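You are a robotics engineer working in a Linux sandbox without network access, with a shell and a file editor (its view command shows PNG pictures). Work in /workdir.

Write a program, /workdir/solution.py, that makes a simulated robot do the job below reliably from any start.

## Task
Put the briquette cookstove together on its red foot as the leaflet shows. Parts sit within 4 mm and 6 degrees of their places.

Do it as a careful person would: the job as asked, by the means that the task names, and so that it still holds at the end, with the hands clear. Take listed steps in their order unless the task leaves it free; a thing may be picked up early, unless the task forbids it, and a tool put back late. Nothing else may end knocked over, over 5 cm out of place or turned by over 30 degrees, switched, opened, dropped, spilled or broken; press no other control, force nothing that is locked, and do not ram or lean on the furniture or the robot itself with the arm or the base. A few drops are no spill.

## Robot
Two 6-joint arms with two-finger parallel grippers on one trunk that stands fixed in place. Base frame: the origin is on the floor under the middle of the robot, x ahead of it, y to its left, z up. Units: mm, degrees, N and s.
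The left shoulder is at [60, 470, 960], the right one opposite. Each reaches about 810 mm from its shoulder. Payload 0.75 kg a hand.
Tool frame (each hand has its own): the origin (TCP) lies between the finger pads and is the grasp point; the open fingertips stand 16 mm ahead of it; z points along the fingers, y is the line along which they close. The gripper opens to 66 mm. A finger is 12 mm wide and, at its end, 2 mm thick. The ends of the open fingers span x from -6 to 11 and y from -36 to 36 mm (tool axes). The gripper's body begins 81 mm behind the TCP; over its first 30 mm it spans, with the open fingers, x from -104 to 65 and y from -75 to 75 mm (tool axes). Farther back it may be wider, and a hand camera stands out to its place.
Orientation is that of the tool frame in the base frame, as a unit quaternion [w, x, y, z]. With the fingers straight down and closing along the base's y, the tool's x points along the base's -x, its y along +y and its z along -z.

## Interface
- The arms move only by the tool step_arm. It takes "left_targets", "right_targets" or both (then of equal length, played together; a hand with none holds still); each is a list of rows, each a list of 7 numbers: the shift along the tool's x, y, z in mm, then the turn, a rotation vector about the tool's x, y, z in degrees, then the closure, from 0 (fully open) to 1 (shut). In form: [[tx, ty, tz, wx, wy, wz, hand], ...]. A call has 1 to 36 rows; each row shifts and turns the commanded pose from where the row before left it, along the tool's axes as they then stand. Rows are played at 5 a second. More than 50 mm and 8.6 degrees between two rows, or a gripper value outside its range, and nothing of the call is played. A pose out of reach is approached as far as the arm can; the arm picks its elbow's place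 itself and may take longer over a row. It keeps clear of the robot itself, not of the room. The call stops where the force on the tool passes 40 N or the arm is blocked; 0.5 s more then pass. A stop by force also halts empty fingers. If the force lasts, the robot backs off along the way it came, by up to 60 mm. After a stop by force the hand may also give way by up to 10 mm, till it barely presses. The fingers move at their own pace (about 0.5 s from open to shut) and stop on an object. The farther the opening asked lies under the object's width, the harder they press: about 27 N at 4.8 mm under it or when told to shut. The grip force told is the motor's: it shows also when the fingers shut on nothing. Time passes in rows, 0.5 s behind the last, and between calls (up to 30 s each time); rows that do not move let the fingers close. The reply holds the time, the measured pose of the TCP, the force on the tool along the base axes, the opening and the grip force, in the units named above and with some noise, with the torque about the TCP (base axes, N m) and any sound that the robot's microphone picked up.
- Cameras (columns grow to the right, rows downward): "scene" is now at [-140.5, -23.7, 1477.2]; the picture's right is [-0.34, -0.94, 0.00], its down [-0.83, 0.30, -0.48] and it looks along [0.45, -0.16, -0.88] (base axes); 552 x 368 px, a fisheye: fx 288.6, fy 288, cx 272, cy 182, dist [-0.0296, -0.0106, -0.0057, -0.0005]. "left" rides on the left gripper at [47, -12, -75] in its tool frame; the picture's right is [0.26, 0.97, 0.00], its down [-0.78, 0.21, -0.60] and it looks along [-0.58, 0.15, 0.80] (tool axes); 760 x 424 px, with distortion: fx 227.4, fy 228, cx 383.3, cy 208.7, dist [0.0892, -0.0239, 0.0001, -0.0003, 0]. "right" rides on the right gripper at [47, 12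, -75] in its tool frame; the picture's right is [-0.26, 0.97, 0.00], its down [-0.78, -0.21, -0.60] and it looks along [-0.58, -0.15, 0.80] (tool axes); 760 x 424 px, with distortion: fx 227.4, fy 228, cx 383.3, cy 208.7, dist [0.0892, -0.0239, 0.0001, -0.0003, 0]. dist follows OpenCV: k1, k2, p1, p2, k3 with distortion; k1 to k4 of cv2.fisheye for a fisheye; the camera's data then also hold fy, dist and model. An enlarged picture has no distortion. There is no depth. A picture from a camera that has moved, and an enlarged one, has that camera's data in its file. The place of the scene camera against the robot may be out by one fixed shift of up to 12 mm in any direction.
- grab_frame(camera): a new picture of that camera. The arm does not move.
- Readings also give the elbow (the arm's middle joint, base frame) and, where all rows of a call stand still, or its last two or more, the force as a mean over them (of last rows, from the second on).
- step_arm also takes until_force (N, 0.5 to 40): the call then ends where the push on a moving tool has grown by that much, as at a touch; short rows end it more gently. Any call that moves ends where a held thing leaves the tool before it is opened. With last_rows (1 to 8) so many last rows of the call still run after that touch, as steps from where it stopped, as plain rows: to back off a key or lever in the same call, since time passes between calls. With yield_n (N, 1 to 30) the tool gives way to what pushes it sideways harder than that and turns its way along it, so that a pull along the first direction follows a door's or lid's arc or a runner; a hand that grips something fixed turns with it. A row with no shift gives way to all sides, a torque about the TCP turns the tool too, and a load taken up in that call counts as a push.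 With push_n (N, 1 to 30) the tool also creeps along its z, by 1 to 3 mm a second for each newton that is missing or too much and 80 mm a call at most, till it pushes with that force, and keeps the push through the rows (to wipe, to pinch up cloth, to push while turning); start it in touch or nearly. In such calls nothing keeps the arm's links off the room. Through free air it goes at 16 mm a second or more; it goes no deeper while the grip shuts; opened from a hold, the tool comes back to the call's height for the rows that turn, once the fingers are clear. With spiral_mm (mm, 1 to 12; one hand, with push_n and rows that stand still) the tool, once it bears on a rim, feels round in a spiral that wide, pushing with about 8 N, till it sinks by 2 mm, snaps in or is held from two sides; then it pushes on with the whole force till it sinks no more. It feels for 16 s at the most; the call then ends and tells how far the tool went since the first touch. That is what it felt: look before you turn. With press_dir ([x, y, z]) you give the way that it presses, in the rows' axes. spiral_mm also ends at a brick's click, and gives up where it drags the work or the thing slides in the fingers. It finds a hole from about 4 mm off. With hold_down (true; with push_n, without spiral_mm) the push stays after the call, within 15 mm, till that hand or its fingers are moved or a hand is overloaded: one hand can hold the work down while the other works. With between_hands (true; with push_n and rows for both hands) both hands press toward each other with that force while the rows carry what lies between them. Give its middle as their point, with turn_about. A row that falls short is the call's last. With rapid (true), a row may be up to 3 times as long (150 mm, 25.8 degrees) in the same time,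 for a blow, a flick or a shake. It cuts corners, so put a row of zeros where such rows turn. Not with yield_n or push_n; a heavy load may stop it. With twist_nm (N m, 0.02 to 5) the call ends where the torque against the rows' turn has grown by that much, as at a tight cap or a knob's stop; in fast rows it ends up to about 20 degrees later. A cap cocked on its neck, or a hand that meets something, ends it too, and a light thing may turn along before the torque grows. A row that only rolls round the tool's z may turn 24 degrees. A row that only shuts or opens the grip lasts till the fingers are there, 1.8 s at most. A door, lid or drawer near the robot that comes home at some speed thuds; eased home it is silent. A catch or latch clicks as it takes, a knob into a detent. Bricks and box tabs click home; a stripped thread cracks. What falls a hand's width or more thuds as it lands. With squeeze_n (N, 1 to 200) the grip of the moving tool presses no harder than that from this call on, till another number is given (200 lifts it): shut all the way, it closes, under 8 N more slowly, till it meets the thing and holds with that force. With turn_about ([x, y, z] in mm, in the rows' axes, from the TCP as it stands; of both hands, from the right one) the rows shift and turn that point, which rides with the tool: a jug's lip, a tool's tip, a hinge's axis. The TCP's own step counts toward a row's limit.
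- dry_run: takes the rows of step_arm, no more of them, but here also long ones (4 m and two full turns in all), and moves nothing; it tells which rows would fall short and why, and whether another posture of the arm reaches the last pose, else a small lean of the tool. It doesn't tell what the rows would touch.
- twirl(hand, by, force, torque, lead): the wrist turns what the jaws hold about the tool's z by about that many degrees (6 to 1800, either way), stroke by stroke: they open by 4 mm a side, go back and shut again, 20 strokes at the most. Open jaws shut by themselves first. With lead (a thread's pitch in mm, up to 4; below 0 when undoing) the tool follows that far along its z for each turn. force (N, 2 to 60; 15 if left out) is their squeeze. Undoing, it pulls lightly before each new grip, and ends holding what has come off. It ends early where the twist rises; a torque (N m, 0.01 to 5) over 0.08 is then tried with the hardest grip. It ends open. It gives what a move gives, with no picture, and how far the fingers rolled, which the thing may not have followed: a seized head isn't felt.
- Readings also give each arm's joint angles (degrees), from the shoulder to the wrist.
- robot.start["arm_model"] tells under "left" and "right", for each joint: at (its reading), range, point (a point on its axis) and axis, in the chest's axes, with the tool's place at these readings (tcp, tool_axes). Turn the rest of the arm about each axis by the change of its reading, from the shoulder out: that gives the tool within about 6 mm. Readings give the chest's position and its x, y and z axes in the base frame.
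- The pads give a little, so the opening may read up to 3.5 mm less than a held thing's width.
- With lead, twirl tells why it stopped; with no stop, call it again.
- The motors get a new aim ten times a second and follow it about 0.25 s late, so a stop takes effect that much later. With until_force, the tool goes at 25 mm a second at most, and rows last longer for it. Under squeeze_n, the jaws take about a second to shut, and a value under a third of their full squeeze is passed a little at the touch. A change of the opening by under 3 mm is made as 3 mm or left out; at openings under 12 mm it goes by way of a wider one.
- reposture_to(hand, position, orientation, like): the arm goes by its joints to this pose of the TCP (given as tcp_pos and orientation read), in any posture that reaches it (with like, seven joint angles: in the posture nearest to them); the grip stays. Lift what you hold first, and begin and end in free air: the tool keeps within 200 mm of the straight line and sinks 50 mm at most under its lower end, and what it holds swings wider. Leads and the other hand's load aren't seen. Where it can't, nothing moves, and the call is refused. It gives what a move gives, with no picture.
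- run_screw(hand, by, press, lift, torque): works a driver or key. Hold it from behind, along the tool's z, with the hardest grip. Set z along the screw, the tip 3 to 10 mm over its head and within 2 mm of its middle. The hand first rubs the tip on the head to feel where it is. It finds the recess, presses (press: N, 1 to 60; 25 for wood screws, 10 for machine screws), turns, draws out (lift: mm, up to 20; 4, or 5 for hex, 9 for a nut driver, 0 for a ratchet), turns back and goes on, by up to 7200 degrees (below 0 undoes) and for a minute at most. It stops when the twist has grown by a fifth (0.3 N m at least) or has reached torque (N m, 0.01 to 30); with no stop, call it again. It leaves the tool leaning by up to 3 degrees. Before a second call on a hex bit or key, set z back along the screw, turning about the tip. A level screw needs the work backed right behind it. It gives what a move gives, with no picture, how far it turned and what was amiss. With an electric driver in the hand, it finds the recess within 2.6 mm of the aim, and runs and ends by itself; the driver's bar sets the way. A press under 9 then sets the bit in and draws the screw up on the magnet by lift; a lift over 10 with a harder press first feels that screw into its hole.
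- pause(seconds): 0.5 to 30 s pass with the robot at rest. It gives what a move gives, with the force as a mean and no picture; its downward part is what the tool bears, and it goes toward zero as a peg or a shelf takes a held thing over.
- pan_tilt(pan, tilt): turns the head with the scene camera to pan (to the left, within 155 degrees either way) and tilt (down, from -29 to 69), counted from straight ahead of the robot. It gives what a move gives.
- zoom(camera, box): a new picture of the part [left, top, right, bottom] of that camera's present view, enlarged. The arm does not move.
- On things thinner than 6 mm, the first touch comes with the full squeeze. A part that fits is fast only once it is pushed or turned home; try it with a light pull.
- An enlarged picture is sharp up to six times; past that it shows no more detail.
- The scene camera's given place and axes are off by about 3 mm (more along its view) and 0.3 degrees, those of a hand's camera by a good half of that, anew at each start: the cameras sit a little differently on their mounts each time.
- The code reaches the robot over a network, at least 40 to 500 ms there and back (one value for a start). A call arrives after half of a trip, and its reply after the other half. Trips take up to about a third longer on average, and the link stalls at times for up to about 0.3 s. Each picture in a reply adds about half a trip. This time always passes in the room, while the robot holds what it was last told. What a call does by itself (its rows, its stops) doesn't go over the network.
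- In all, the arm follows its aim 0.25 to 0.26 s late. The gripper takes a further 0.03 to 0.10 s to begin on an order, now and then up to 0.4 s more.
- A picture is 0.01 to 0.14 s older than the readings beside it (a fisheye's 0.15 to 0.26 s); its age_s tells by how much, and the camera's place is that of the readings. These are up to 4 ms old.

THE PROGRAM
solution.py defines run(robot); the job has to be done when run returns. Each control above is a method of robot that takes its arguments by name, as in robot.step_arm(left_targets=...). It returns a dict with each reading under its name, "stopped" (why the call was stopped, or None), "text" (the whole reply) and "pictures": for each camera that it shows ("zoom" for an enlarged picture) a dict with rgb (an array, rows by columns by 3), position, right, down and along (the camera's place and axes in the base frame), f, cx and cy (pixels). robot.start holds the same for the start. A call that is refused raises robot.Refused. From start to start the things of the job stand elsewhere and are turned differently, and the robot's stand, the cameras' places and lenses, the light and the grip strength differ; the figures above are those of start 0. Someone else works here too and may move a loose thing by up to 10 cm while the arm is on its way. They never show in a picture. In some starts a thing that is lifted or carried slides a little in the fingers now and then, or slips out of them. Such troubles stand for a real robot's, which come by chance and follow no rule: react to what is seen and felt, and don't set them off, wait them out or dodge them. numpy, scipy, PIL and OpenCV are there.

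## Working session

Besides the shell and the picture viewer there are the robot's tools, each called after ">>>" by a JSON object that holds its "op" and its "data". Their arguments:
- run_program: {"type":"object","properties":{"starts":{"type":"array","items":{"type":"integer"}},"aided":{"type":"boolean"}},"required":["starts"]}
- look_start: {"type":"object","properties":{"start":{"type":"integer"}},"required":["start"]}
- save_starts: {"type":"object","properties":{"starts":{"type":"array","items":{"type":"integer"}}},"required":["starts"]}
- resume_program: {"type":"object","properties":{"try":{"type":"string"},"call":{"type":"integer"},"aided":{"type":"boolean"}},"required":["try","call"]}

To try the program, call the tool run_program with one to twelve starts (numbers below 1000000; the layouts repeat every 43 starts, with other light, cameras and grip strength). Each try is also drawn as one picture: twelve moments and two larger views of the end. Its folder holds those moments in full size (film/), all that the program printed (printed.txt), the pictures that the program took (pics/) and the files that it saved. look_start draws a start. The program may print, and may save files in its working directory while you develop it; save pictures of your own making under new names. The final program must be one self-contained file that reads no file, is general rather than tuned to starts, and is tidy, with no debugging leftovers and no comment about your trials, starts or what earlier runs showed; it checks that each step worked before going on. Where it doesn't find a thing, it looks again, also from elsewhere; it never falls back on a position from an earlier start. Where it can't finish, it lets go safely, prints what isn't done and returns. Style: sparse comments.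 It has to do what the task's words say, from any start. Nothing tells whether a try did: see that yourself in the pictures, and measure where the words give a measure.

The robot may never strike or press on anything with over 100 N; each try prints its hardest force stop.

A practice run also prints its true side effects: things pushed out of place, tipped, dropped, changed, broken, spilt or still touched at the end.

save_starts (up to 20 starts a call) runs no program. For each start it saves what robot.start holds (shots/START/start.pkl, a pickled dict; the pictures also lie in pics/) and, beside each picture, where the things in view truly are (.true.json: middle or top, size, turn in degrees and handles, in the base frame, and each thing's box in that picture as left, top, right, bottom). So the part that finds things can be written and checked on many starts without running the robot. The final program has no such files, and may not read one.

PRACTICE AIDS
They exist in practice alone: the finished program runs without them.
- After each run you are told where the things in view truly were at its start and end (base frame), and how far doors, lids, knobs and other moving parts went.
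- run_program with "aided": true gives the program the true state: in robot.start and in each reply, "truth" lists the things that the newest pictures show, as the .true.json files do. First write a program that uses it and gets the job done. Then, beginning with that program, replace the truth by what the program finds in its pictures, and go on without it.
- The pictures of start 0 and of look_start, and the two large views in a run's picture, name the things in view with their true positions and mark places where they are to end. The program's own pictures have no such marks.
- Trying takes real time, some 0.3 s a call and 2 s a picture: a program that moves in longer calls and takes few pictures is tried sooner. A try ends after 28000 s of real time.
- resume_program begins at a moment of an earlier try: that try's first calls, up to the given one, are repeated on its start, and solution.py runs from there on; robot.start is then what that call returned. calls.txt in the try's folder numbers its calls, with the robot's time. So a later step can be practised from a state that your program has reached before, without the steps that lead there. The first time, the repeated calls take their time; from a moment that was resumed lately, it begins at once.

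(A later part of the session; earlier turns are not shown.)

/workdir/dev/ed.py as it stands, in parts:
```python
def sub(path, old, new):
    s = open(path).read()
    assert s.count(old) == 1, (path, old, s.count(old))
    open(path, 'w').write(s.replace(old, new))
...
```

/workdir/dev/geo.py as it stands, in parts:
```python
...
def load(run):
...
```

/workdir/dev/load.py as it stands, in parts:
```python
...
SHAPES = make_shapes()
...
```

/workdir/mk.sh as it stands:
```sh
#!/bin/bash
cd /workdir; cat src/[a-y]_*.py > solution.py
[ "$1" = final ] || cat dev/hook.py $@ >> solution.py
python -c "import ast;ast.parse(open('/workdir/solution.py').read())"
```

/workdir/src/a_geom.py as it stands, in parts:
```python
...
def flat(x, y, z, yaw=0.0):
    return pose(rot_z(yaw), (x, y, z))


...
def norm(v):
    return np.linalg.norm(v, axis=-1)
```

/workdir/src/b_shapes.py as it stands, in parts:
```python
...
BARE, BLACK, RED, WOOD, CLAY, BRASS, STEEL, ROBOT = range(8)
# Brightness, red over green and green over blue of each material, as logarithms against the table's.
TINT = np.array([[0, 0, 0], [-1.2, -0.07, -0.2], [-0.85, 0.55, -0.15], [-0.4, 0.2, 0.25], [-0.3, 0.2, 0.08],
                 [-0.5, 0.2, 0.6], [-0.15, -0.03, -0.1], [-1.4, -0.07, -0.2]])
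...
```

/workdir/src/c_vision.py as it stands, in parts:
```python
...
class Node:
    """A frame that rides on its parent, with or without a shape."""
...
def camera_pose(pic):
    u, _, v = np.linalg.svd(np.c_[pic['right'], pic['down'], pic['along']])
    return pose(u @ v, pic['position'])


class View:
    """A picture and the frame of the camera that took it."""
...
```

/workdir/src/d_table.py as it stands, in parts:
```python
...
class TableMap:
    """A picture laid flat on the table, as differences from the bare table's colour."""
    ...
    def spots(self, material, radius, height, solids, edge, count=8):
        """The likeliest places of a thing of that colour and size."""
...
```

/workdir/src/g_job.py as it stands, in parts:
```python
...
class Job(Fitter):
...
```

```bash
cd /workdir && cat dev/w1.py dev/bench1.py dev/load.py dev/ed.py dev/lk.py dev/ls.py; ls dev runs | head -150
```

```text
exec(open('/workdir/dev/load.py').read())
note = lambda *a: None
Bench.fit = _fit
ims = []
for p in sorted(glob.glob('/workdir/runs/023_*/snap*weak.pkl')):
    if 'start1/' in p and '0024' not in p: continue
    s = fresh(p); job, views, focus = s['job'], s['views'], s['focus']; txt = ''
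    for b in ((-0.3, -0.15, 0) if focus[0].name == 'liner' else (-0.3,)):
        TINT[CLAY, 0] = b
        f = job.fit(views, focus); txt += ' | m%.2f' % f.merit
        keep = job.belief.state(); job.belief.restore(f.after); txt += ' %.2f f%.2f' % (f.support(focus[0])[0], f.firmness(focus[0]))
        if b == -.3 and f.merit < .8 and f.merit > 0: ims.append(_draw(views[0], f.traces))
        job.belief.restore(keep)
    TINT[CLAY, 0] = -.3
    print(p[14:], [b.name for b in focus], txt)
sheet(ims[:6])
exec(open('/workdir/dev/load.py').read())
import re
note = lambda *a: None
Bench.fit = _fit
def vec(s): return np.array([float(x) for x in s.split()])
def case(run):
    n = int(run.split('start')[1]); log = open('/workdir/runs/%s/log.txt' % run).read()
    class R: start = pickle.load(open('/workdir/shots/%d/start.pkl' % n, 'rb'))
    job = Job(R); head = log[:log.index('look001')]
    for name, v in re.findall(r'find (\w+) \[(.*?)\]', head):
        v = vec(v); job.set_loose(job.things[name], flat(*v[:3], v[5]), 0.7, 0.5)
    job.parts = [p for ps in job.stock.values() for p in ps]; job.missing = []
    focus, side = re.search(r'look001 (\w+) .*?\|(\w)', log).groups(); arm = job.left if side == 'l' else job.right
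    files = sorted(glob.glob('/workdir/runs/%s/pics/*_%s.png' % (run, arm.name)))
    pic = pictures(run, int(os.path.basename(files[1]).split('_')[0]), 1)[0]
    arm.follow(camera_pose(pic) @ inv(arm.mount))
    job.belief.stir(job.things[focus], 3, 1); job.belief.loosen(arm.hand, (7, 7, 0, 0, 0, 0), pose(p=arm.hand.T[:3, 3]))
    return job, arm, job.things[focus], View(pic, arm.camera), vec(re.search(r'\d %s \[(.*?)\]' % arm.name, log)[1])
def seen_as(part, arm):
    T = inv(arm.camera.world()) @ part.world(); return apply(T, [(0, 0, 0), (0, 0, 2 * part.shape.centre[2])] + [(60, 0, 0)] * (part.name == 'foot'))
def cases():
    for run in sorted(os.path.basename(r) for r in glob.glob('/workdir/runs/02[23]_start*') if r[-11:] not in ('023_start17','023_start21','023_start27','022_start25','022_start26')):
        yield run, *case(run)
if sys.argv[1] == 'truth':
    out, ims = {}, []
    for run, job, arm, part, view, err in cases():
        state = job.belief.state(); root = Fit(job.belief, [view], job.parts, job.solids()).root; rng = np.random.default_rng(1); best = None
        for k in range(40):
            f = Fit(job.belief, [view], job.parts, job.solids())
            if best is None or best.merit < .6: f.move(rng.normal(size=len(f.x)) * .6); f.search() if k % 2 == 0 else f.refine((12, 8))
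            else: f.move(best.x + rng.normal(size=len(f.x)) * .12)
            f.refine().judge([part]); best = f if best is None else better(best, f, 0)
            if best.merit > .9: break
        job.belief.restore(best.after); out[run] = best.x, seen_as(part, arm)
        print(run, part.name, k, '%.2f' % best.merit, 'x2 %.1f' % (best.x @ best.x), arm.error, err, flush=True)
        if best.merit < .85: ims.append(_draw(view, best.traces))
    pickle.dump(out, open('/workdir/dev/truth1.pkl', 'wb')); sheet(ims[:8])
else:
    truth = pickle.load(open('/workdir/dev/truth1.pkl', 'rb')); N = int(sys.argv[1]); exec(' '.join(sys.argv[2:])); tot = np.zeros(3); t0 = time.process_time()
    for run, job, arm, part, view, err in cases():
        x0, want = truth[run]; state = job.belief.state(); root = Fit(job.belief, [view], job.parts, job.solids()).root; rng = np.random.default_rng(len(run) + ord(run[-1]) + ord(run[2]) * 50); txt = ''
        for k in range(N):
            job.belief.restore(state)
            if k: job.belief.nudge(root @ x0); job.belief.nudge(root @ rng.normal(size=len(x0)) * 1.2)
            if not view.inside(view.project(apply(part.world(), part.shape.centre)), -20): continue
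            f = job.fit([view], [part]); job.belief.restore(f.after); e = norm(seen_as(part, arm) - want).max()
            kind = 0 if e < 2 else 1 if e < 8 else 2; tot[kind] += 1
            txt += ' .' if kind == 0 else ' %s%.0f/%.2f' % ('!' if kind == 2 and not f.missed else '', e, f.merit)
        print(run, part.name, txt, flush=True)
    print('good, near, lost', tot, '%.1f s each' % ((time.process_time() - t0) / tot.sum()))
import os, glob, sys
os.makedirs('/tmp/w', exist_ok=True); os.chdir('/tmp/w')
__name__ = '<run_path>'
for f in sorted(glob.glob('/workdir/src/[a-y]_*.py')) + ['/workdir/dev/hook.py']:
    exec(compile(open(f).read(), f, 'exec'))
def fresh(path):
    """A snapshot, with the present shapes."""
    s = restore(path); job = s['job']; LOG['job'] = job
    for n in job.belief.items:
        if isinstance(n, Node) and n.name in SHAPES and n.shape: n.shape = SHAPES[n.name]
    job.shapes = SHAPES; job.leaflet.shape.margin = 0
    for a in job.arms: a.shapes = make_finger(1), make_finger(-1), make_palm(a.side), make_link(FORE, 38), make_link(UPPER, 38)
    return s
SHAPES = make_shapes()
def sheet(ims, path='/workdir/pics/a.png', W=1520):
    rows, cur = [], []
    for i in ims:
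        if cur and sum(c.shape[1] for c in cur) + i.shape[1] > W: rows.append(cur); cur = []
        cur.append(i)
    rows.append(cur); out = []
    for r in rows:
        H = max(i.shape[0] for i in r); a = np.hstack([np.pad(i, ((0, H - i.shape[0]), (0, 0), (0, 0))) for i in r]); out.append(np.pad(a, ((0, 0), (0, max(W - a.shape[1], 0)), (0, 0))))
    Image.fromarray(np.vstack(out)).save(path)
import json
def pictures(run, upto, count):
    """The last pictures of a run, as the program got them."""
    files = sorted(glob.glob('/workdir/runs/%s/pics/*.png' % run), key=lambda f: int(os.path.basename(f).split('_')[0]))
    files = [f for f in files if int(os.path.basename(f).split('_')[0]) <= upto][-count:]
    return [dict(json.load(open(f[:-3] + 'json')), rgb=np.array(Image.open(f).convert('RGB')), file=f) for f in files]
def render(view, solids, step=2):
    """The model's materials over a zoomed picture."""
    u, v = np.meshgrid(np.arange(0, view.size[0], step), np.arange(0, view.size[1], step)); C = view.camera.world()
    rays = unit(np.stack([(u - view.pic['cx']) / view.f, (v - view.pic['cy']) / view.f, np.ones_like(u)], -1)).reshape(-1, 3) @ C[:3, :3].T
    m = first_hit(solids, C[:3, 3], rays, 0)[1].reshape(u.shape)
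    col = np.array([(128,128,128),(0,0,255),(255,0,0),(200,150,50),(255,128,128),(255,255,0),(0,255,255),(255,0,255)])[m]
    im = (.75 * 255 * (view.pic['rgb'] / 255.) ** .6 + .25 * cv2.resize(col.astype(np.uint8), tuple(view.size), interpolation=0)).astype(np.uint8)
    return im[::-1, ::-1] if view.size[0] == 760 else im
def sub(path, old, new):
    s = open(path).read()
    assert s.count(old) == 1, (path, old, s.count(old))
    open(path, 'w').write(s.replace(old, new))
def between(path, start, end, new):
    s = open(path).read()
    i = s.index(start); j = s.index(end, i) if end else len(s)
    open(path, 'w').write(s[:i] + new + s[j:])
A, B, C, D, E, F, G = ('/workdir/src/' + n + '.py' for n in 'a_geom b_shapes c_vision d_table e_arm f_bench g_job'.split())
import re,glob,sys,numpy as np
from collections import defaultdict
run=sys.argv[1]
for f in sorted(glob.glob(f'/workdir/runs/{run}_start*/log.txt')):
    groups=defaultdict(list)
    for l in open(f):
        m=re.match(r'\s*(\d+)\s+\d+\s+look(\d+) (\S+) \[(.*?)\] (.*) all (\S+)(?: m\S+)? firm (.*)',l)
        if m: groups[int(m[1])].append((m[2],m[3],m[4],re.findall(r'\|(\w) ([\d.]+)/(\d+) d([\d.]+),([\d.]+)',m[5]),float(m[6]),[float(x) for x in m[7].split()],l))
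    n=0
    for call,g in groups.items():
        def merit(e):
            nb=len(e[1].split('+')); v=np.array([[float(x[1]),int(x[2])] for x in e[3]]).reshape(nb,-1,2)
            sup=(v[...,0]*v[...,1]).sum(1)/np.maximum(v[...,1].sum(1),1)
            return (min(s-.8*max(.6-fm,0) for s,fm in zip(sup,e[5]))+e[4])/2
        full=[e for e in g if e[1]==g[0][1]]
        b=max(full,key=merit); n+=1
        worst=min([float(x[1]) for x in b[3] if int(x[2])>=25] or [1])
        if merit(b)<float(sys.argv[2]) or worst<.55: print(f.split('/')[3],len(g),'m%.2f'%merit(b),b[6].rstrip()[:170])
    print(f.split('/')[3],n,'looks')
import sys,numpy as np,cv2,os
from PIL import Image
run=sys.argv[1]; S=float(os.environ.get('S',.66))
ims=[np.array(Image.open(f'/workdir/runs/{run}/look{int(n):03d}.jpg' if n.isdigit() else f'/workdir/runs/{run}/{n}').convert('RGB')) for n in sys.argv[2:]]
W=max(1520,max(i.shape[1] for i in ims)); rows=[]; cur=[]
for i in ims:
    if sum(c.shape[1] for c in cur)+i.shape[1]>W: rows.append(cur); cur=[]
    cur.append(i)
rows.append(cur); out=[]
for r in rows:
    H=max(i.shape[0] for i in r); a=np.hstack([np.pad(i,((0,H-i.shape[0]),(0,0),(0,0))) for i in r]); out.append(np.pad(a,((0,0),(0,W-a.shape[1]),(0,0))))
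Image.fromarray(cv2.resize(np.vstack(out),None,fx=S,fy=S,interpolation=cv2.INTER_AREA)).save('/workdir/pics/a.png')
dev:
base.py
bench1.py
cal.py
cal2.py
d12.py
dims.py
dims2.py
dist.py
downs.py
dry.py
e1.py
e2.py
e3.py
e4.py
e5.py
e6.py
ed.py
edge2.py
edges.py
f1.py
f2.py
f3.py
f4.py
fd.py
fing.py
finger_fit.pkl
fr.py
g1.py
g2.py
g3.py
g4.py
geo.py
handposes.pkl
hook.py
lays.py
lifts.py
lk.py
load.py
ls.py
pl.py
pl2.py
pl3.py
r1.py
r2.py
reach.py
reach2.py
rect.py
rg.py
rv.py
sp.py
sv.py
sv2.py
t1.py
t2.py
t3.py
truth1.pkl
vz.py
w1.py

runs:
003_start4
004_start4
005_start4
006_start4
007_start10
008_start12
008_start4
008_start8
009_start0
009_start5
010_start1
010_start10
011_start1
011_start28
012_start0
012_start1
012_start18
012_start4
013_start18
014_start18
015_start18
016_start0
016_start11
016_start13
016_start14
016_start15
016_start16
016_start2
016_start3
016_start5
016_start6
016_start7
016_start9
017_start7
018_start7
019_start1
019_start10
019_start12
019_start13
019_start17
019_start18
019_start19
019_start2
019_start3
019_start4
019_start8
019_start9
020_start3
021_start0
021_start1
021_start17
021_start2
021_start3
021_start4
021_start5
021_start6
022_start13
022_start17
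022_start20
022_start21
022_start22
022_start23
022_start24
022_start25
022_start26
022_start27
022_start3
022_start8
023_start0
023_start1
023_start17
023_start2
023_start21
023_start27
023_start28
023_start29
023_start4
023_start5
023_start6
023_start7
```

```bash
cd /workdir && export OMP_NUM_THREADS=1 OPENBLAS_NUM_THREADS=1 && cat > dev/sp2.py <<'EOF'
exec(open('/workdir/dev/load.py').read())
import re
note = lambda *a: None
for run in sorted(os.path.basename(r) for r in glob.glob('/workdir/runs/02[23]_start*')):
    n = int(run.split('start')[1]); log = open('/workdir/runs/%s/log.txt' % run).read()
    class R: start = pickle.load(open('/workdir/shots/%d/start.pkl' % n, 'rb'))
    job = Job(R); head = log[:log.index('look001')]
    found = {name: np.array([float(x) for x in v.split()]) for name, v in re.findall(r'find (\w+) \[(.*?)\]', head)}
    files = sorted(glob.glob('/workdir/runs/%s/pics/*_scene.png' % run))
    pics = [dict(json.load(open(f[:-3] + 'json')), rgb=np.array(Image.open(f).convert('RGB'))) for f in files[:12]]
    pic = [p for p in pics if abs(p['along'][1]) < .03][1]
    scene = Node('scene', camera_pose(pic)); table = TableMap(View(pic, scene), [])
    txt = ''
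    solids = []
    for name in ('foot', 'grate', 'ring', 'block', 'holder'):
        v = found[name]; solids.append(Node(name, flat(*v[:3], v[5]), None, SHAPES[name]))
    for b in (-.3, -.15, -.05):
        TINT[CLAY, 0] = b
        sp = table.spots(CLAY, 42, 36, solids, table.edge); d = norm(np.array(sp) - found['liner'][:2]); txt += ' | rank %d d %.0f' % (d.argmin(), d.min())
    print(run, txt)
EOF
python dev/sp2.py
```

```text
022_start13  | rank 0 d 28 | rank 0 d 28 | rank 0 d 28
022_start17  | rank 0 d 12 | rank 0 d 12 | rank 1 d 12
022_start20  | rank 0 d 20 | rank 0 d 24 | rank 0 d 24
022_start21  | rank 1 d 22 | rank 1 d 22 | rank 1 d 22
022_start22  | rank 0 d 29 | rank 0 d 29 | rank 0 d 29
022_start23  | rank 0 d 27 | rank 0 d 27 | rank 0 d 27
022_start24  | rank 0 d 18 | rank 0 d 18 | rank 0 d 18
022_start25  | rank 0 d 19 | rank 1 d 21 | rank 1 d 21
022_start26  | rank 0 d 31 | rank 0 d 31 | rank 0 d 31
022_start27  | rank 1 d 27 | rank 1 d 27 | rank 1 d 27
022_start3  | rank 0 d 19 | rank 0 d 19 | rank 0 d 19
022_start8  | rank 1 d 20 | rank 1 d 24 | rank 1 d 24
023_start0  | rank 0 d 30 | rank 0 d 30 | rank 0 d 30
023_start1  | rank 0 d 30 | rank 0 d 30 | rank 0 d 30
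023_start17  | rank 0 d 11 | rank 1 d 15 | rank 2 d 15
023_start2  | rank 1 d 17 | rank 1 d 17 | rank 1 d 17
023_start21  | rank 1 d 21 | rank 1 d 21 | rank 1 d 21
023_start27  | rank 1 d 26 | rank 1 d 26 | rank 1 d 26
023_start28  | rank 1 d 29 | rank 1 d 29 | rank 1 d 29
023_start29  | rank 0 d 19 | rank 0 d 19 | rank 0 d 19
023_start4  | rank 1 d 20 | rank 1 d 20 | rank 1 d 20
023_start5  | rank 1 d 30 | rank 0 d 30 | rank 1 d 33
023_start6  | rank 0 d 14 | rank 0 d 14 | rank 0 d 14
023_start7  | rank 0 d 31 | rank 0 d 31 | rank 0 d 31
```

```bash
cd /workdir && python - <<'EOF'
exec(open('/workdir/dev/ed.py').read())
sub(B, "[-0.3, 0.2, 0.08]", "[-0.1, 0.2, 0.08]")
EOF
./mk.sh && cp -r src bak/src_024
```

```text
(no output)
```

>>> {"op": "run_program", "data": {"starts": [1,46,52,53,54,55,57,58,59,61,62,51]}}

```text
start 1: the program ran to its end; ended at 1311 s after 912 calls; force stops 0; side effects: none; picture: runs/024_start1/film.png
truly, at the start (base frame, mm): stove foot middle [428.0, -20.0, 756.0], turned -97.0 degrees; ash cup middle [632.0, -67.0, 751.0], turned -164.0 degrees; pillar middle [362.0, 294.0, 778.0], turned -81.0 degrees; pillar middle [370.0, 246.0, 778.0], turned -81.0 degrees; pillar middle [378.0, 199.0, 778.0], turned -81.0 degrees; grate middle [513.0, 180.0, 749.0], turned -133.0 degrees; clay liner middle [538.0, 374.0, 776.0], turned 83.0 degrees; stove jacket middle [563.0, -244.0, 790.0], turned 17.0 degrees; top ring middle [585.0, -451.0, 755.0], turned -82.0 degrees; pot rest middle [356.0, -245.0, 770.0], turned -107.0 degrees; pot rest middle [342.0, -290.0, 770.0], turned -107.0 degrees; pot rest middle [328.0, -336.0, 770.0], turned -107.0 degrees; pillar block middle [370.0, 246.0, 753.0], turned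 -81.0 degrees; slotted holder middle [342.0, -290.0, 751.0], turned -107.0 degrees
truly, at the end (base frame, mm): stove foot middle [428.0, -20.0, 756.0], turned -97.0 degrees; ash cup middle [428.0, -21.0, 765.0], turned 160.0 degrees; pillar middle [405.0, 35.0, 786.0], turned -97.0 degrees; pillar middle [488.0, -28.0, 786.0], turned -37.0 degrees; grate middle [438.0, -21.0, 815.0], turned -97.0 degrees; clay liner middle [429.0, -20.0, 847.0], turned 95.0 degrees; stove jacket middle [428.0, -20.0, 861.0], turned 0.0 degrees; top ring middle [427.0, -19.0, 918.0], turned 22.0 degrees; pot rest middle [471.0, -26.0, 944.0], turned -98.0 degrees; pot rest middle [357.0, -295.0, 770.0], turned -97.0 degrees; pot rest middle [352.0, -343.0, 770.0], turned -96.0 degrees; slotted holder middle [358.0, -295.0, 751.0], turned -96.0 degrees; pillar block middle [374.0, 247.0, 753.0], turned -79.0 degrees
Stopped: the right arm was stopped in row 7 (right hand): the held thing left the tool; the commanded pose is now the measured one. Not done: rest, check.

start 46: the program ran to its end; ended at 956 s after 592 calls; force stops 0; side effects: none; picture: runs/024_start46/film.png
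truly, at the start (base frame, mm): stove foot middle [545.0, 59.0, 756.0], turned -102.0 degrees; ash cup middle [289.0, 39.0, 751.0], turned 130.0 degrees; pillar middle [364.0, 476.0, 778.0], turned -86.0 degrees; pillar middle [367.0, 428.0, 778.0], turned -86.0 degrees; pillar middle [370.0, 380.0, 778.0], turned -86.0 degrees; grate middle [503.0, 291.0, 749.0], turned 74.0 degrees; clay liner middle [506.0, 435.0, 776.0], turned -57.0 degrees; stove jacket middle [472.0, -160.0, 790.0], turned 71.0 degrees; top ring middle [493.0, -437.0, 755.0], turned 171.0 degrees; pot rest middle [353.0, -127.0, 770.0], turned -88.0 degrees; pot rest middle [354.0, -175.0, 770.0], turned -88.0 degrees; pot rest middle [356.0, -222.0, 770.0], turned -88.0 degrees; pillar block middle [367.0, 428.0, 753.0], turned -86.0 degrees; slotted holder middle [354.0, -175.0, 751.0], turned -88.0 degrees
truly, at the end (base frame, mm): stove foot middle [419.0, -5.0, 756.0], turned -119.0 degrees; grate middle [411.0, -10.0, 815.0], turned 121.0 degrees; stove jacket middle [420.0, -4.0, 861.0], turned 38.0 degrees; top ring middle [421.0, -4.0, 918.0], turned 121.0 degrees; pot rest middle [420.0, 36.0, 936.0], turned 2.0 degrees; pot rest middle [456.0, -24.0, 936.0], turned -118.0 degrees; pot rest middle [387.0, -25.0, 936.0], turned -59.0 degrees; pillar block middle [365.0, 430.0, 753.0], turned -88.0 degrees

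start 52: the program ran to its end; ended at 1136 s after 675 calls; force stops 0; side effects: none; picture: runs/024_start52/film.png
truly, at the start (base frame, mm): stove foot middle [572.0, -96.0, 756.0], turned 169.0 degrees; ash cup middle [323.0, -265.0, 751.0], turned 15.0 degrees; pillar middle [319.0, 166.0, 778.0], turned -67.0 degrees; pillar middle [338.0, 122.0, 778.0], turned -67.0 degrees; pillar middle [356.0, 78.0, 778.0], turned -67.0 degrees; grate middle [524.0, 174.0, 749.0], turned 169.0 degrees; clay liner middle [516.0, 365.0, 776.0], turned 112.0 degrees; stove jacket middle [408.0, -147.0, 790.0], turned 6.0 degrees; top ring middle [438.0, -567.0, 755.0], turned -124.0 degrees; pot rest middle [447.0, -293.0, 770.0], turned -67.0 degrees; pot rest middle [466.0, -337.0, 770.0], turned -67.0 degrees; pot rest middle [485.0, -381.0, 770.0], turned -67.0 degrees; pillar block middle [338.0, 122.0, 753.0], turned -67.0 degrees; slotted holder middle [466.0, -337.0, 751.0], turned -67.0 degrees
truly, at the end (base frame, mm): stove foot middle [405.0, -31.0, 756.0], turned -180.0 degrees; ash cup middle [406.0, -30.0, 765.0], turned 20.0 degrees; pillar middle [405.0, -90.0, 786.0], turned -105.0 degrees; grate middle [405.0, -40.0, 815.0], turned 180.0 degrees; stove jacket middle [405.0, -31.0, 861.0], turned 67.0 degrees; top ring middle [404.0, -31.0, 918.0], turned 60.0 degrees; pot rest middle [404.0, -71.0, 936.0], turned 0.0 degrees; pot rest middle [369.0, -11.0, 936.0], turned 60.0 degrees; pot rest middle [438.0, -11.0, 936.0], turned -60.0 degrees; slotted holder middle [467.0, -338.0, 751.0], turned -66.0 degrees

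start 53: the program ran to its end; ended at 831 s after 544 calls; force stops 0; side effects: none; picture: runs/024_start53/film.png
truly, at the start (base frame, mm): stove foot middle [439.0, -50.0, 756.0], turned -8.0 degrees; ash cup middle [631.0, -72.0, 751.0], turned -24.0 degrees; pillar middle [370.0, 319.0, 778.0], turned -82.0 degrees; pillar middle [377.0, 272.0, 778.0], turned -82.0 degrees; pillar middle [383.0, 224.0, 778.0], turned -82.0 degrees; grate middle [561.0, 174.0, 749.0], turned 45.0 degrees; clay liner middle [627.0, 339.0, 776.0], turned 84.0 degrees; stove jacket middle [527.0, -228.0, 790.0], turned 111.0 degrees; top ring middle [531.0, -411.0, 755.0], turned 94.0 degrees; pot rest middle [400.0, -226.0, 770.0], turned -97.0 degrees; pot rest middle [393.0, -274.0, 770.0], turned -97.0 degrees; pot rest middle [387.0, -321.0, 770.0], turned -97.0 degrees; pillar block middle [377.0, 272.0, 753.0], turned -82.0 degrees; slotted holder middle [393.0, -274.0, 751.0], turned -97.0 degrees
truly, at the end (base frame, mm): stove foot middle [439.0, -50.0, 756.0], turned -8.0 degrees; ash cup middle [439.0, -49.0, 765.0], turned 44.0 degrees; pillar middle [447.0, 9.0, 786.0], turned -39.0 degrees; pillar middle [383.0, -73.0, 786.0], turned -38.0 degrees; grate middle [440.0, -40.0, 815.0], turned -8.0 degrees; clay liner middle [440.0, -50.0, 847.0], turned 76.0 degrees; stove jacket middle [440.0, -50.0, 861.0], turned 59.0 degrees; top ring middle [440.0, -49.0, 918.0], turned 112.0 degrees; pot rest middle [445.0, -9.0, 936.0], turned -8.0 degrees; pot rest middle [472.0, -73.0, 936.0], turned -128.0 degrees; pot rest middle [403.0, -64.0, 936.0], turned -68.0 degrees; pillar block middle [381.0, 269.0, 753.0], turned -82.0 degrees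; slotted holder middle [393.0, -275.0, 751.0], turned -97.0 degrees

start 54: the program ran to its end; ended at 847 s after 605 calls; force stops 0; side effects: none; picture: runs/024_start54/film.png
truly, at the start (base frame, mm): stove foot middle [512.0, -74.0, 756.0], turned -90.0 degrees; ash cup middle [371.0, -82.0, 751.0], turned -126.0 degrees; pillar middle [356.0, 243.0, 778.0], turned -62.0 degrees; pillar middle [378.0, 200.0, 778.0], turned -62.0 degrees; pillar middle [400.0, 158.0, 778.0], turned -62.0 degrees; grate middle [552.0, 96.0, 749.0], turned 173.0 degrees; clay liner middle [589.0, 252.0, 776.0], turned -134.0 degrees; stove jacket middle [600.0, -300.0, 790.0], turned 180.0 degrees; top ring middle [447.0, -578.0, 755.0], turned -67.0 degrees; pot rest middle [488.0, -266.0, 770.0], turned -122.0 degrees; pot rest middle [462.0, -307.0, 770.0], turned -122.0 degrees; pillar block middle [378.0, 200.0, 753.0], turned -62.0 degrees; slotted holder middle [462.0, -307.0, 751.0], turned -122.0 degrees
truly, at the end (base frame, mm): stove foot middle [411.0, -17.0, 756.0], turned -72.0 degrees; ash cup middle [411.0, -16.0, 765.0], turned -166.0 degrees; pillar middle [366.0, 24.0, 786.0], turned -88.0 degrees; pillar middle [468.0, 1.0, 786.0], turned -132.0 degrees; pillar middle [398.0, -76.0, 786.0], turned -148.0 degrees; grate middle [408.0, -26.0, 815.0], turned 168.0 degrees; stove jacket middle [411.0, -17.0, 861.0], turned -178.0 degrees; top ring middle [412.0, -18.0, 918.0], turned 48.0 degrees; pot rest middle [450.0, -5.0, 936.0], turned -71.0 degrees; pot rest middle [382.0, 9.0, 936.0], turned -132.0 degrees; pot rest middle [404.0, -57.0, 936.0], turned -11.0 degrees; slotted holder middle [467.0, -303.0, 751.0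], turned -124.0 degrees

start 55: the program ran to its end; ended at 1023 s after 645 calls; force stops 0; side effects: none; picture: runs/024_start55/film.png
truly, at the start (base frame, mm): stove foot middle [568.0, -68.0, 756.0], turned 109.0 degrees; ash cup middle [386.0, -53.0, 751.0], turned 169.0 degrees; pillar middle [409.0, 308.0, 778.0], turned -92.0 degrees; pillar middle [407.0, 260.0, 778.0], turned -92.0 degrees; pillar middle [405.0, 212.0, 778.0], turned -92.0 degrees; grate middle [542.0, 165.0, 749.0], turned -100.0 degrees; clay liner middle [395.0, 61.0, 776.0], turned 111.0 degrees; stove jacket middle [636.0, -277.0, 790.0], turned 142.0 degrees; top ring middle [587.0, -482.0, 755.0], turned 112.0 degrees; pot rest middle [417.0, -274.0, 770.0], turned -72.0 degrees; pot rest middle [432.0, -319.0, 770.0], turned -72.0 degrees; pot rest middle [447.0, -365.0, 770.0], turned -72.0 degrees; pillar block middle [407.0, 260.0, 753.0], turned -92.0 degrees; slotted holder middle [432.0, -319.0, 751.0], turned -72.0 degrees
truly, at the end (base frame, mm): stove foot middle [419.0, -29.0, 756.0], turned 77.0 degrees; ash cup middle [420.0, -28.0, 765.0], turned 171.0 degrees; pillar middle [361.0, -15.0, 786.0], turned -180.0 degrees; pillar middle [460.0, 15.0, 786.0], turned -165.0 degrees; grate middle [426.0, -22.0, 815.0], turned -44.0 degrees; clay liner middle [420.0, -29.0, 847.0], turned 63.0 degrees; stove jacket middle [418.0, -28.0, 861.0], turned 176.0 degrees; top ring middle [417.0, -28.0, 918.0], turned -162.0 degrees; pot rest middle [444.0, 2.0, 936.0], turned -43.0 degrees; pot rest middle [378.0, -20.0, 936.0], turned -102.0 degrees; pot rest middle [430.0, -66.0, 936.0], turned 18.0 degrees; slotted holder middle [431.0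, -319.0, 751.0], turned -71.0 degrees; pillar block middle [407.0, 262.0, 753.0], turned -92.0 degrees

start 57: the program ran to its end; ended at 690 s after 556 calls; force stops 0; side effects: none; picture: runs/024_start57/film.png
truly, at the start (base frame, mm): stove foot middle [408.0, -105.0, 756.0], turned -91.0 degrees; ash cup middle [595.0, 243.0, 751.0], turned -53.0 degrees; pillar middle [364.0, 326.0, 778.0], turned -104.0 degrees; pillar middle [352.0, 279.0, 778.0], turned -104.0 degrees; pillar middle [341.0, 233.0, 778.0], turned -104.0 degrees; grate middle [565.0, 81.0, 749.0], turned 32.0 degrees; clay liner middle [464.0, 349.0, 776.0], turned 75.0 degrees; stove jacket middle [584.0, -221.0, 790.0], turned 88.0 degrees; top ring middle [430.0, -557.0, 755.0], turned 169.0 degrees; pot rest middle [447.0, -304.0, 770.0], turned -125.0 degrees; pot rest middle [420.0, -344.0, 770.0], turned -125.0 degrees; pot rest middle [392.0, -383.0, 770.0], turned -125.0 degrees; pillar block middle [352.0, 279.0, 753.0], turned -104.0 degrees; slotted holder middle [420.0, -344.0, 751.0], turned -125.0 degrees
truly, at the end (base frame, mm): stove foot middle [377.0, -61.0, 756.0], turned -91.0 degrees; ash cup middle [378.0, -60.0, 765.0], turned -100.0 degrees; grate middle [372.0, -52.0, 815.0], turned 29.0 degrees; stove jacket middle [377.0, -60.0, 861.0], turned 146.0 degrees; top ring middle [376.0, -59.0, 918.0], turned -91.0 degrees; pot rest middle [417.0, -60.0, 936.0], turned -91.0 degrees; pot rest middle [357.0, -24.0, 936.0], turned 29.0 degrees; pot rest middle [356.0, -93.0, 936.0], turned -31.0 degrees; slotted holder middle [418.0, -346.0, 751.0], turned -124.0 degrees; pillar block middle [353.0, 280.0, 753.0], turned -105.0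 degrees

start 58: the program ran to its end; ended at 918 s after 660 calls; force stops 0; side effects: none; picture: runs/024_start58/film.png
truly, at the start (base frame, mm): stove foot middle [529.0, 42.0, 756.0], turned 94.0 degrees; ash cup middle [406.0, 226.0, 751.0], turned 71.0 degrees; pillar middle [405.0, 472.0, 778.0], turned -99.0 degrees; pillar middle [398.0, 424.0, 778.0], turned -99.0 degrees; pillar middle [391.0, 377.0, 778.0], turned -99.0 degrees; grate middle [558.0, 282.0, 749.0], turned 118.0 degrees; clay liner middle [516.0, 437.0, 776.0], turned 157.0 degrees; stove jacket middle [580.0, -150.0, 790.0], turned -92.0 degrees; top ring middle [659.0, -332.0, 755.0], turned 78.0 degrees; pot rest middle [384.0, -106.0, 770.0], turned -77.0 degrees; pot rest middle [395.0, -153.0, 770.0], turned -77.0 degrees; pot rest middle [405.0, -200.0, 770.0], turned -77.0 degrees; slotted holder middle [395.0, -153.0, 751.0], turned -77.0 degrees; pillar block middle [398.0, 424.0, 753.0], turned -99.0 degrees
truly, at the end (base frame, mm): stove foot middle [415.0, 24.0, 756.0], turned 111.0 degrees; grate middle [406.0, 21.0, 815.0], turned 111.0 degrees; stove jacket middle [416.0, 25.0, 861.0], turned -87.0 degrees; top ring middle [416.0, 26.0, 918.0], turned 111.0 degrees; pot rest middle [423.0, 65.0, 936.0], turned -8.0 degrees; pot rest middle [448.0, 1.0, 936.0], turned -129.0 degrees; pot rest middle [379.0, 11.0, 936.0], turned -69.0 degrees; pillar block middle [399.0, 424.0, 753.0], turned -98.0 degrees

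start 59: the program ran to its end; ended at 775 s after 517 calls; force stops 0; side effects: cs crown on the floor; picture: runs/024_start59/film.png
truly, at the start (base frame, mm): stove foot middle [552.0, 22.0, 756.0], turned 167.0 degrees; ash cup middle [435.0, 237.0, 751.0], turned -67.0 degrees; pillar middle [414.0, 422.0, 778.0], turned -80.0 degrees; pillar middle [422.0, 374.0, 778.0], turned -80.0 degrees; pillar middle [430.0, 327.0, 778.0], turned -80.0 degrees; grate middle [634.0, 237.0, 749.0], turned -86.0 degrees; clay liner middle [599.0, 392.0, 776.0], turned 35.0 degrees; stove jacket middle [636.0, -197.0, 790.0], turned 113.0 degrees; pot rest middle [467.0, -192.0, 770.0], turned -91.0 degrees; pot rest middle [466.0, -240.0, 770.0], turned -91.0 degrees; pot rest middle [465.0, -288.0, 770.0], turned -91.0 degrees; pillar block middle [422.0, 374.0, 753.0], turned -80.0 degrees; slotted holder middle [466.0, -240.0, 751.0], turned -91.0 degrees
truly, at the end (base frame, mm): stove foot middle [451.0, -22.0, 756.0], turned -128.0 degrees; ash cup middle [451.0, -21.0, 765.0], turned -149.0 degrees; pillar middle [459.0, 37.0, 786.0], turned 172.0 degrees; grate middle [459.0, -28.0, 815.0], turned -128.0 degrees; clay liner middle [451.0, -22.0, 847.0], turned 11.0 degrees; stove jacket middle [451.0, -22.0, 861.0], turned 147.0 degrees; top ring middle [237.0, -577.0, 15.0], turned 142.0 degrees; pot rest middle [466.0, -240.0, 770.0], turned -91.0 degrees; pot rest middle [465.0, -288.0, 770.0], turned -91.0 degrees; pillar block middle [423.0, 375.0, 753.0], turned -81.0 degrees
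Stopped: a place is out of the left arm's reach. Not done: ring, rest, check.

start 61: the program ran to its end; ended at 941 s after 683 calls; force stops 0; side effects: none; picture: runs/024_start61/film.png
truly, at the start (base frame, mm): stove foot middle [645.0, -75.0, 756.0], turned 81.0 degrees; ash cup middle [463.0, -130.0, 751.0], turned 150.0 degrees; pillar middle [426.0, 235.0, 778.0], turned -88.0 degrees; pillar middle [428.0, 187.0, 778.0], turned -88.0 degrees; pillar middle [430.0, 139.0, 778.0], turned -88.0 degrees; grate middle [656.0, 171.0, 749.0], turned -106.0 degrees; clay liner middle [570.0, 359.0, 776.0], turned 79.0 degrees; stove jacket middle [470.0, 15.0, 790.0], turned 113.0 degrees; top ring middle [649.0, -362.0, 755.0], turned 94.0 degrees; pot rest middle [493.0, -466.0, 770.0], turned -103.0 degrees; pillar block middle [428.0, 187.0, 753.0], turned -88.0 degrees; slotted holder middle [504.0, -419.0, 751.0], turned -103.0 degrees
truly, at the end (base frame, mm): stove foot middle [463.0, -18.0, 756.0], turned 68.0 degrees; ash cup middle [464.0, -18.0, 765.0], turned -172.0 degrees; grate middle [464.0, -28.0, 815.0], turned -172.0 degrees; stove jacket middle [463.0, -19.0, 861.0], turned 75.0 degrees; top ring middle [464.0, -19.0, 918.0], turned 68.0 degrees; pot rest middle [495.0, 6.0, 936.0], turned -51.0 degrees; pot rest middle [427.0, -4.0, 936.0], turned -112.0 degrees; pot rest middle [469.0, -59.0, 936.0], turned -172.0 degrees; slotted holder middle [504.0, -418.0, 751.0], turned -104.0 degrees

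start 62: the program ran to its end; ended at 317 s after 220 calls; force stops 0; side effects: none; picture: runs/024_start62/film.png
truly, at the start (base frame, mm): stove foot middle [500.0, 6.0, 756.0], turned -78.0 degrees; ash cup middle [352.0, -43.0, 751.0], turned -104.0 degrees; pillar middle [327.0, 344.0, 778.0], turned -85.0 degrees; pillar middle [331.0, 296.0, 778.0], turned -85.0 degrees; pillar middle [335.0, 248.0, 778.0], turned -85.0 degrees; grate middle [529.0, 202.0, 749.0], turned 69.0 degrees; clay liner middle [658.0, 369.0, 776.0], turned -89.0 degrees; stove jacket middle [511.0, -188.0, 790.0], turned -119.0 degrees; top ring middle [525.0, -345.0, 755.0], turned -156.0 degrees; pot rest middle [379.0, -270.0, 770.0], turned -106.0 degrees; pot rest middle [366.0, -317.0, 770.0], turned -106.0 degrees; pot rest middle [353.0, -363.0, 770.0], turned -106.0 degrees; pillar block middle [331.0, 296.0, 753.0], turned -85.0 degrees; slotted holder middle [366.0, -317.0, 751.0], turned -106.0 degrees
truly, at the end (base frame, mm): stove foot middle [424.0, -22.0, 756.0], turned -107.0 degrees; ash cup middle [424.0, -22.0, 765.0], turned 179.0 degrees; pillar middle [327.0, 343.0, 778.0], turned -86.0 degrees; pillar middle [331.0, 295.0, 778.0], turned -86.0 degrees; pillar middle [335.0, 247.0, 778.0], turned -86.0 degrees; grate middle [529.0, 202.0, 749.0], turned 69.0 degrees; clay liner middle [658.0, 369.0, 776.0], turned -89.0 degrees; stove jacket middle [457.0, -171.0, 790.0], turned -119.0 degrees; top ring middle [525.0, -345.0, 755.0], turned -156.0 degrees; pot rest middle [379.0, -270.0, 770.0], turned -106.0 degrees; pot rest middle [353.0, -363.0, 770.0], turned -106.0 degrees; pillar block middle [330.0, 295.0, 753.0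], turned -86.0 degrees; slotted holder middle [366.0, -317.0, 751.0], turned -106.0 degrees
Stopped: the jacket has been moved. Not done: pillar, grate, liner, jacket, ring, rest, check.

start 51: the program ran to its end; ended at 864 s after 590 calls; force stops 0; side effects: none; picture: runs/024_start51/film.png
truly, at the start (base frame, mm): stove foot middle [414.0, -121.0, 756.0], turned -5.0 degrees; ash cup middle [562.0, 9.0, 751.0], turned -134.0 degrees; pillar middle [365.0, 216.0, 778.0], turned -118.0 degrees; pillar middle [343.0, 173.0, 778.0], turned -118.0 degrees; pillar middle [321.0, 130.0, 778.0], turned -118.0 degrees; grate middle [499.0, 180.0, 749.0], turned -5.0 degrees; clay liner middle [525.0, 380.0, 776.0], turned 46.0 degrees; stove jacket middle [587.0, -176.0, 790.0], turned -39.0 degrees; top ring middle [506.0, -390.0, 755.0], turned 29.0 degrees; pot rest middle [368.0, -275.0, 770.0], turned -105.0 degrees; pot rest middle [355.0, -321.0, 770.0], turned -105.0 degrees; pot rest middle [343.0, -368.0, 770.0], turned -105.0 degrees; slotted holder middle [355.0, -321.0, 751.0], turned -105.0 degrees; pillar block middle [343.0, 173.0, 753.0], turned -118.0 degrees
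truly, at the end (base frame, mm): stove foot middle [366.0, -51.0, 756.0], turned 33.0 degrees; pillar middle [339.0, -105.0, 786.0], turned -87.0 degrees; grate middle [376.0, -50.0, 815.0], turned -87.0 degrees; clay liner middle [387.0, -41.0, 857.0], turned -48.0 degrees; stove jacket middle [518.0, -648.0, 790.0], turned 120.0 degrees; top ring middle [506.0, -391.0, 755.0], turned 29.0 degrees; pot rest middle [360.0, -278.0, 770.0], turned -103.0 degrees; pot rest middle [349.0, -325.0, 770.0], turned -103.0 degrees; pot rest middle [340.0, -369.0, 770.0], turned -104.0 degrees; slotted holder middle [351.0, -323.0, 751.0], turned -103.0 degrees
Stopped: the jacket is not seen where it should be. Not done: jacket, ring, rest, check.
```

```bash
cd /workdir && for s in 1 46 52 53 54 55 57 58 59 61 62 51; do echo "== $s"; grep "TROUBLE\|STOPPED" runs/024_start$s/log.txt | cut -c1-150; done
```

```text
== 1
221  332 STOPPED stopped in row 2 (left hand): the held thing left the tool; the commanded pose is now the measured one
221  332 TROUBLE the left arm was stopped in row 2 (left hand): the held thing left the tool; the commanded pose is now the measured one
466  731 STOPPED stopped in row 5 (right hand): the held thing left the tool; the commanded pose is now the measured one
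466  731 TROUBLE the right arm was stopped in row 5 (right hand): the held thing left the tool; the commanded pose is now the measured one
733 1064 STOPPED stopped in row 5 (right hand): the held thing left the tool; the commanded pose is now the measured one
733 1064 TROUBLE the right arm was stopped in row 5 (right hand): the held thing left the tool; the commanded pose is now the measured one
907 1295 STOPPED stopped in row 7 (right hand): the held thing left the tool; the commanded pose is now the measured one
907 1295 TROUBLE the right arm was stopped in row 7 (right hand): the held thing left the tool; the commanded pose is now the measured one
== 46
== 52
 31   63 STOPPED stopped in row 5 (right hand): the held thing left the tool; the commanded pose is now the measured one
 31   63 TROUBLE the right arm was stopped in row 5 (right hand): the held thing left the tool; the commanded pose is now the measured one
158  239 STOPPED stopped in row 18 (right hand): the held thing left the tool; the commanded pose is now the measured one
158  239 TROUBLE the right arm was stopped in row 18 (right hand): the held thing left the tool; the commanded pose is now the measured one
== 53
== 54
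146  186 TROUBLE the liner has been moved
== 55
== 57
== 58
471  614 TROUBLE the ring does not sit right
== 59
411  595 TROUBLE the ring has been moved
433  632 TROUBLE there is no clear way for the right hand
436  642 STOPPED stopped in row 32 (right hand): the held thing left the tool; the commanded pose is now the measured one
436  642 TROUBLE the right arm was stopped in row 32 (right hand): the held thing left the tool; the commanded pose is now the measured one
460  682 TROUBLE a place is out of the left arm's reach
479  714 TROUBLE a place is out of the left arm's reach
498  745 TROUBLE a place is out of the left arm's reach
517  775 TROUBLE a place is out of the left arm's reach
== 61
 49   88 TROUBLE the cup is not seen where it should be
== 62
162  230 TROUBLE the foot is not seen where it should be
167  251 TROUBLE the jacket has been moved
172  253 TROUBLE the jacket has been moved
177  256 TROUBLE the jacket has been moved
182  258 TROUBLE the jacket has been moved
187  260 TROUBLE the jacket has been moved
== 51
381  594 TROUBLE the right arm is at full stretch
393  628 STOPPED stopped in row 4 (right hand): the held thing left the tool; the commanded pose is now the measured one
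393  628 TROUBLE the right arm was stopped in row 4 (right hand): the held thing left the tool; the commanded pose is now the measured one
396  632 TROUBLE a place is out of the right arm's reach
427  674 TROUBLE the jacket has been moved
455  705 TROUBLE the jacket has been moved
483  736 TROUBLE the jacket has been moved
511  767 TROUBLE the jacket has been moved
529  784 TROUBLE the jacket is not seen where it should be
539  797 TROUBLE the jacket is not seen where it should be
549  809 TROUBLE the jacket is not seen where it should be
559  821 TROUBLE the jacket is not seen where it should be
569  833 TROUBLE the jacket is not seen where it should be
579  846 TROUBLE the jacket is not seen where it should be
589  858 TROUBLE the jacket is not seen where it should be
```

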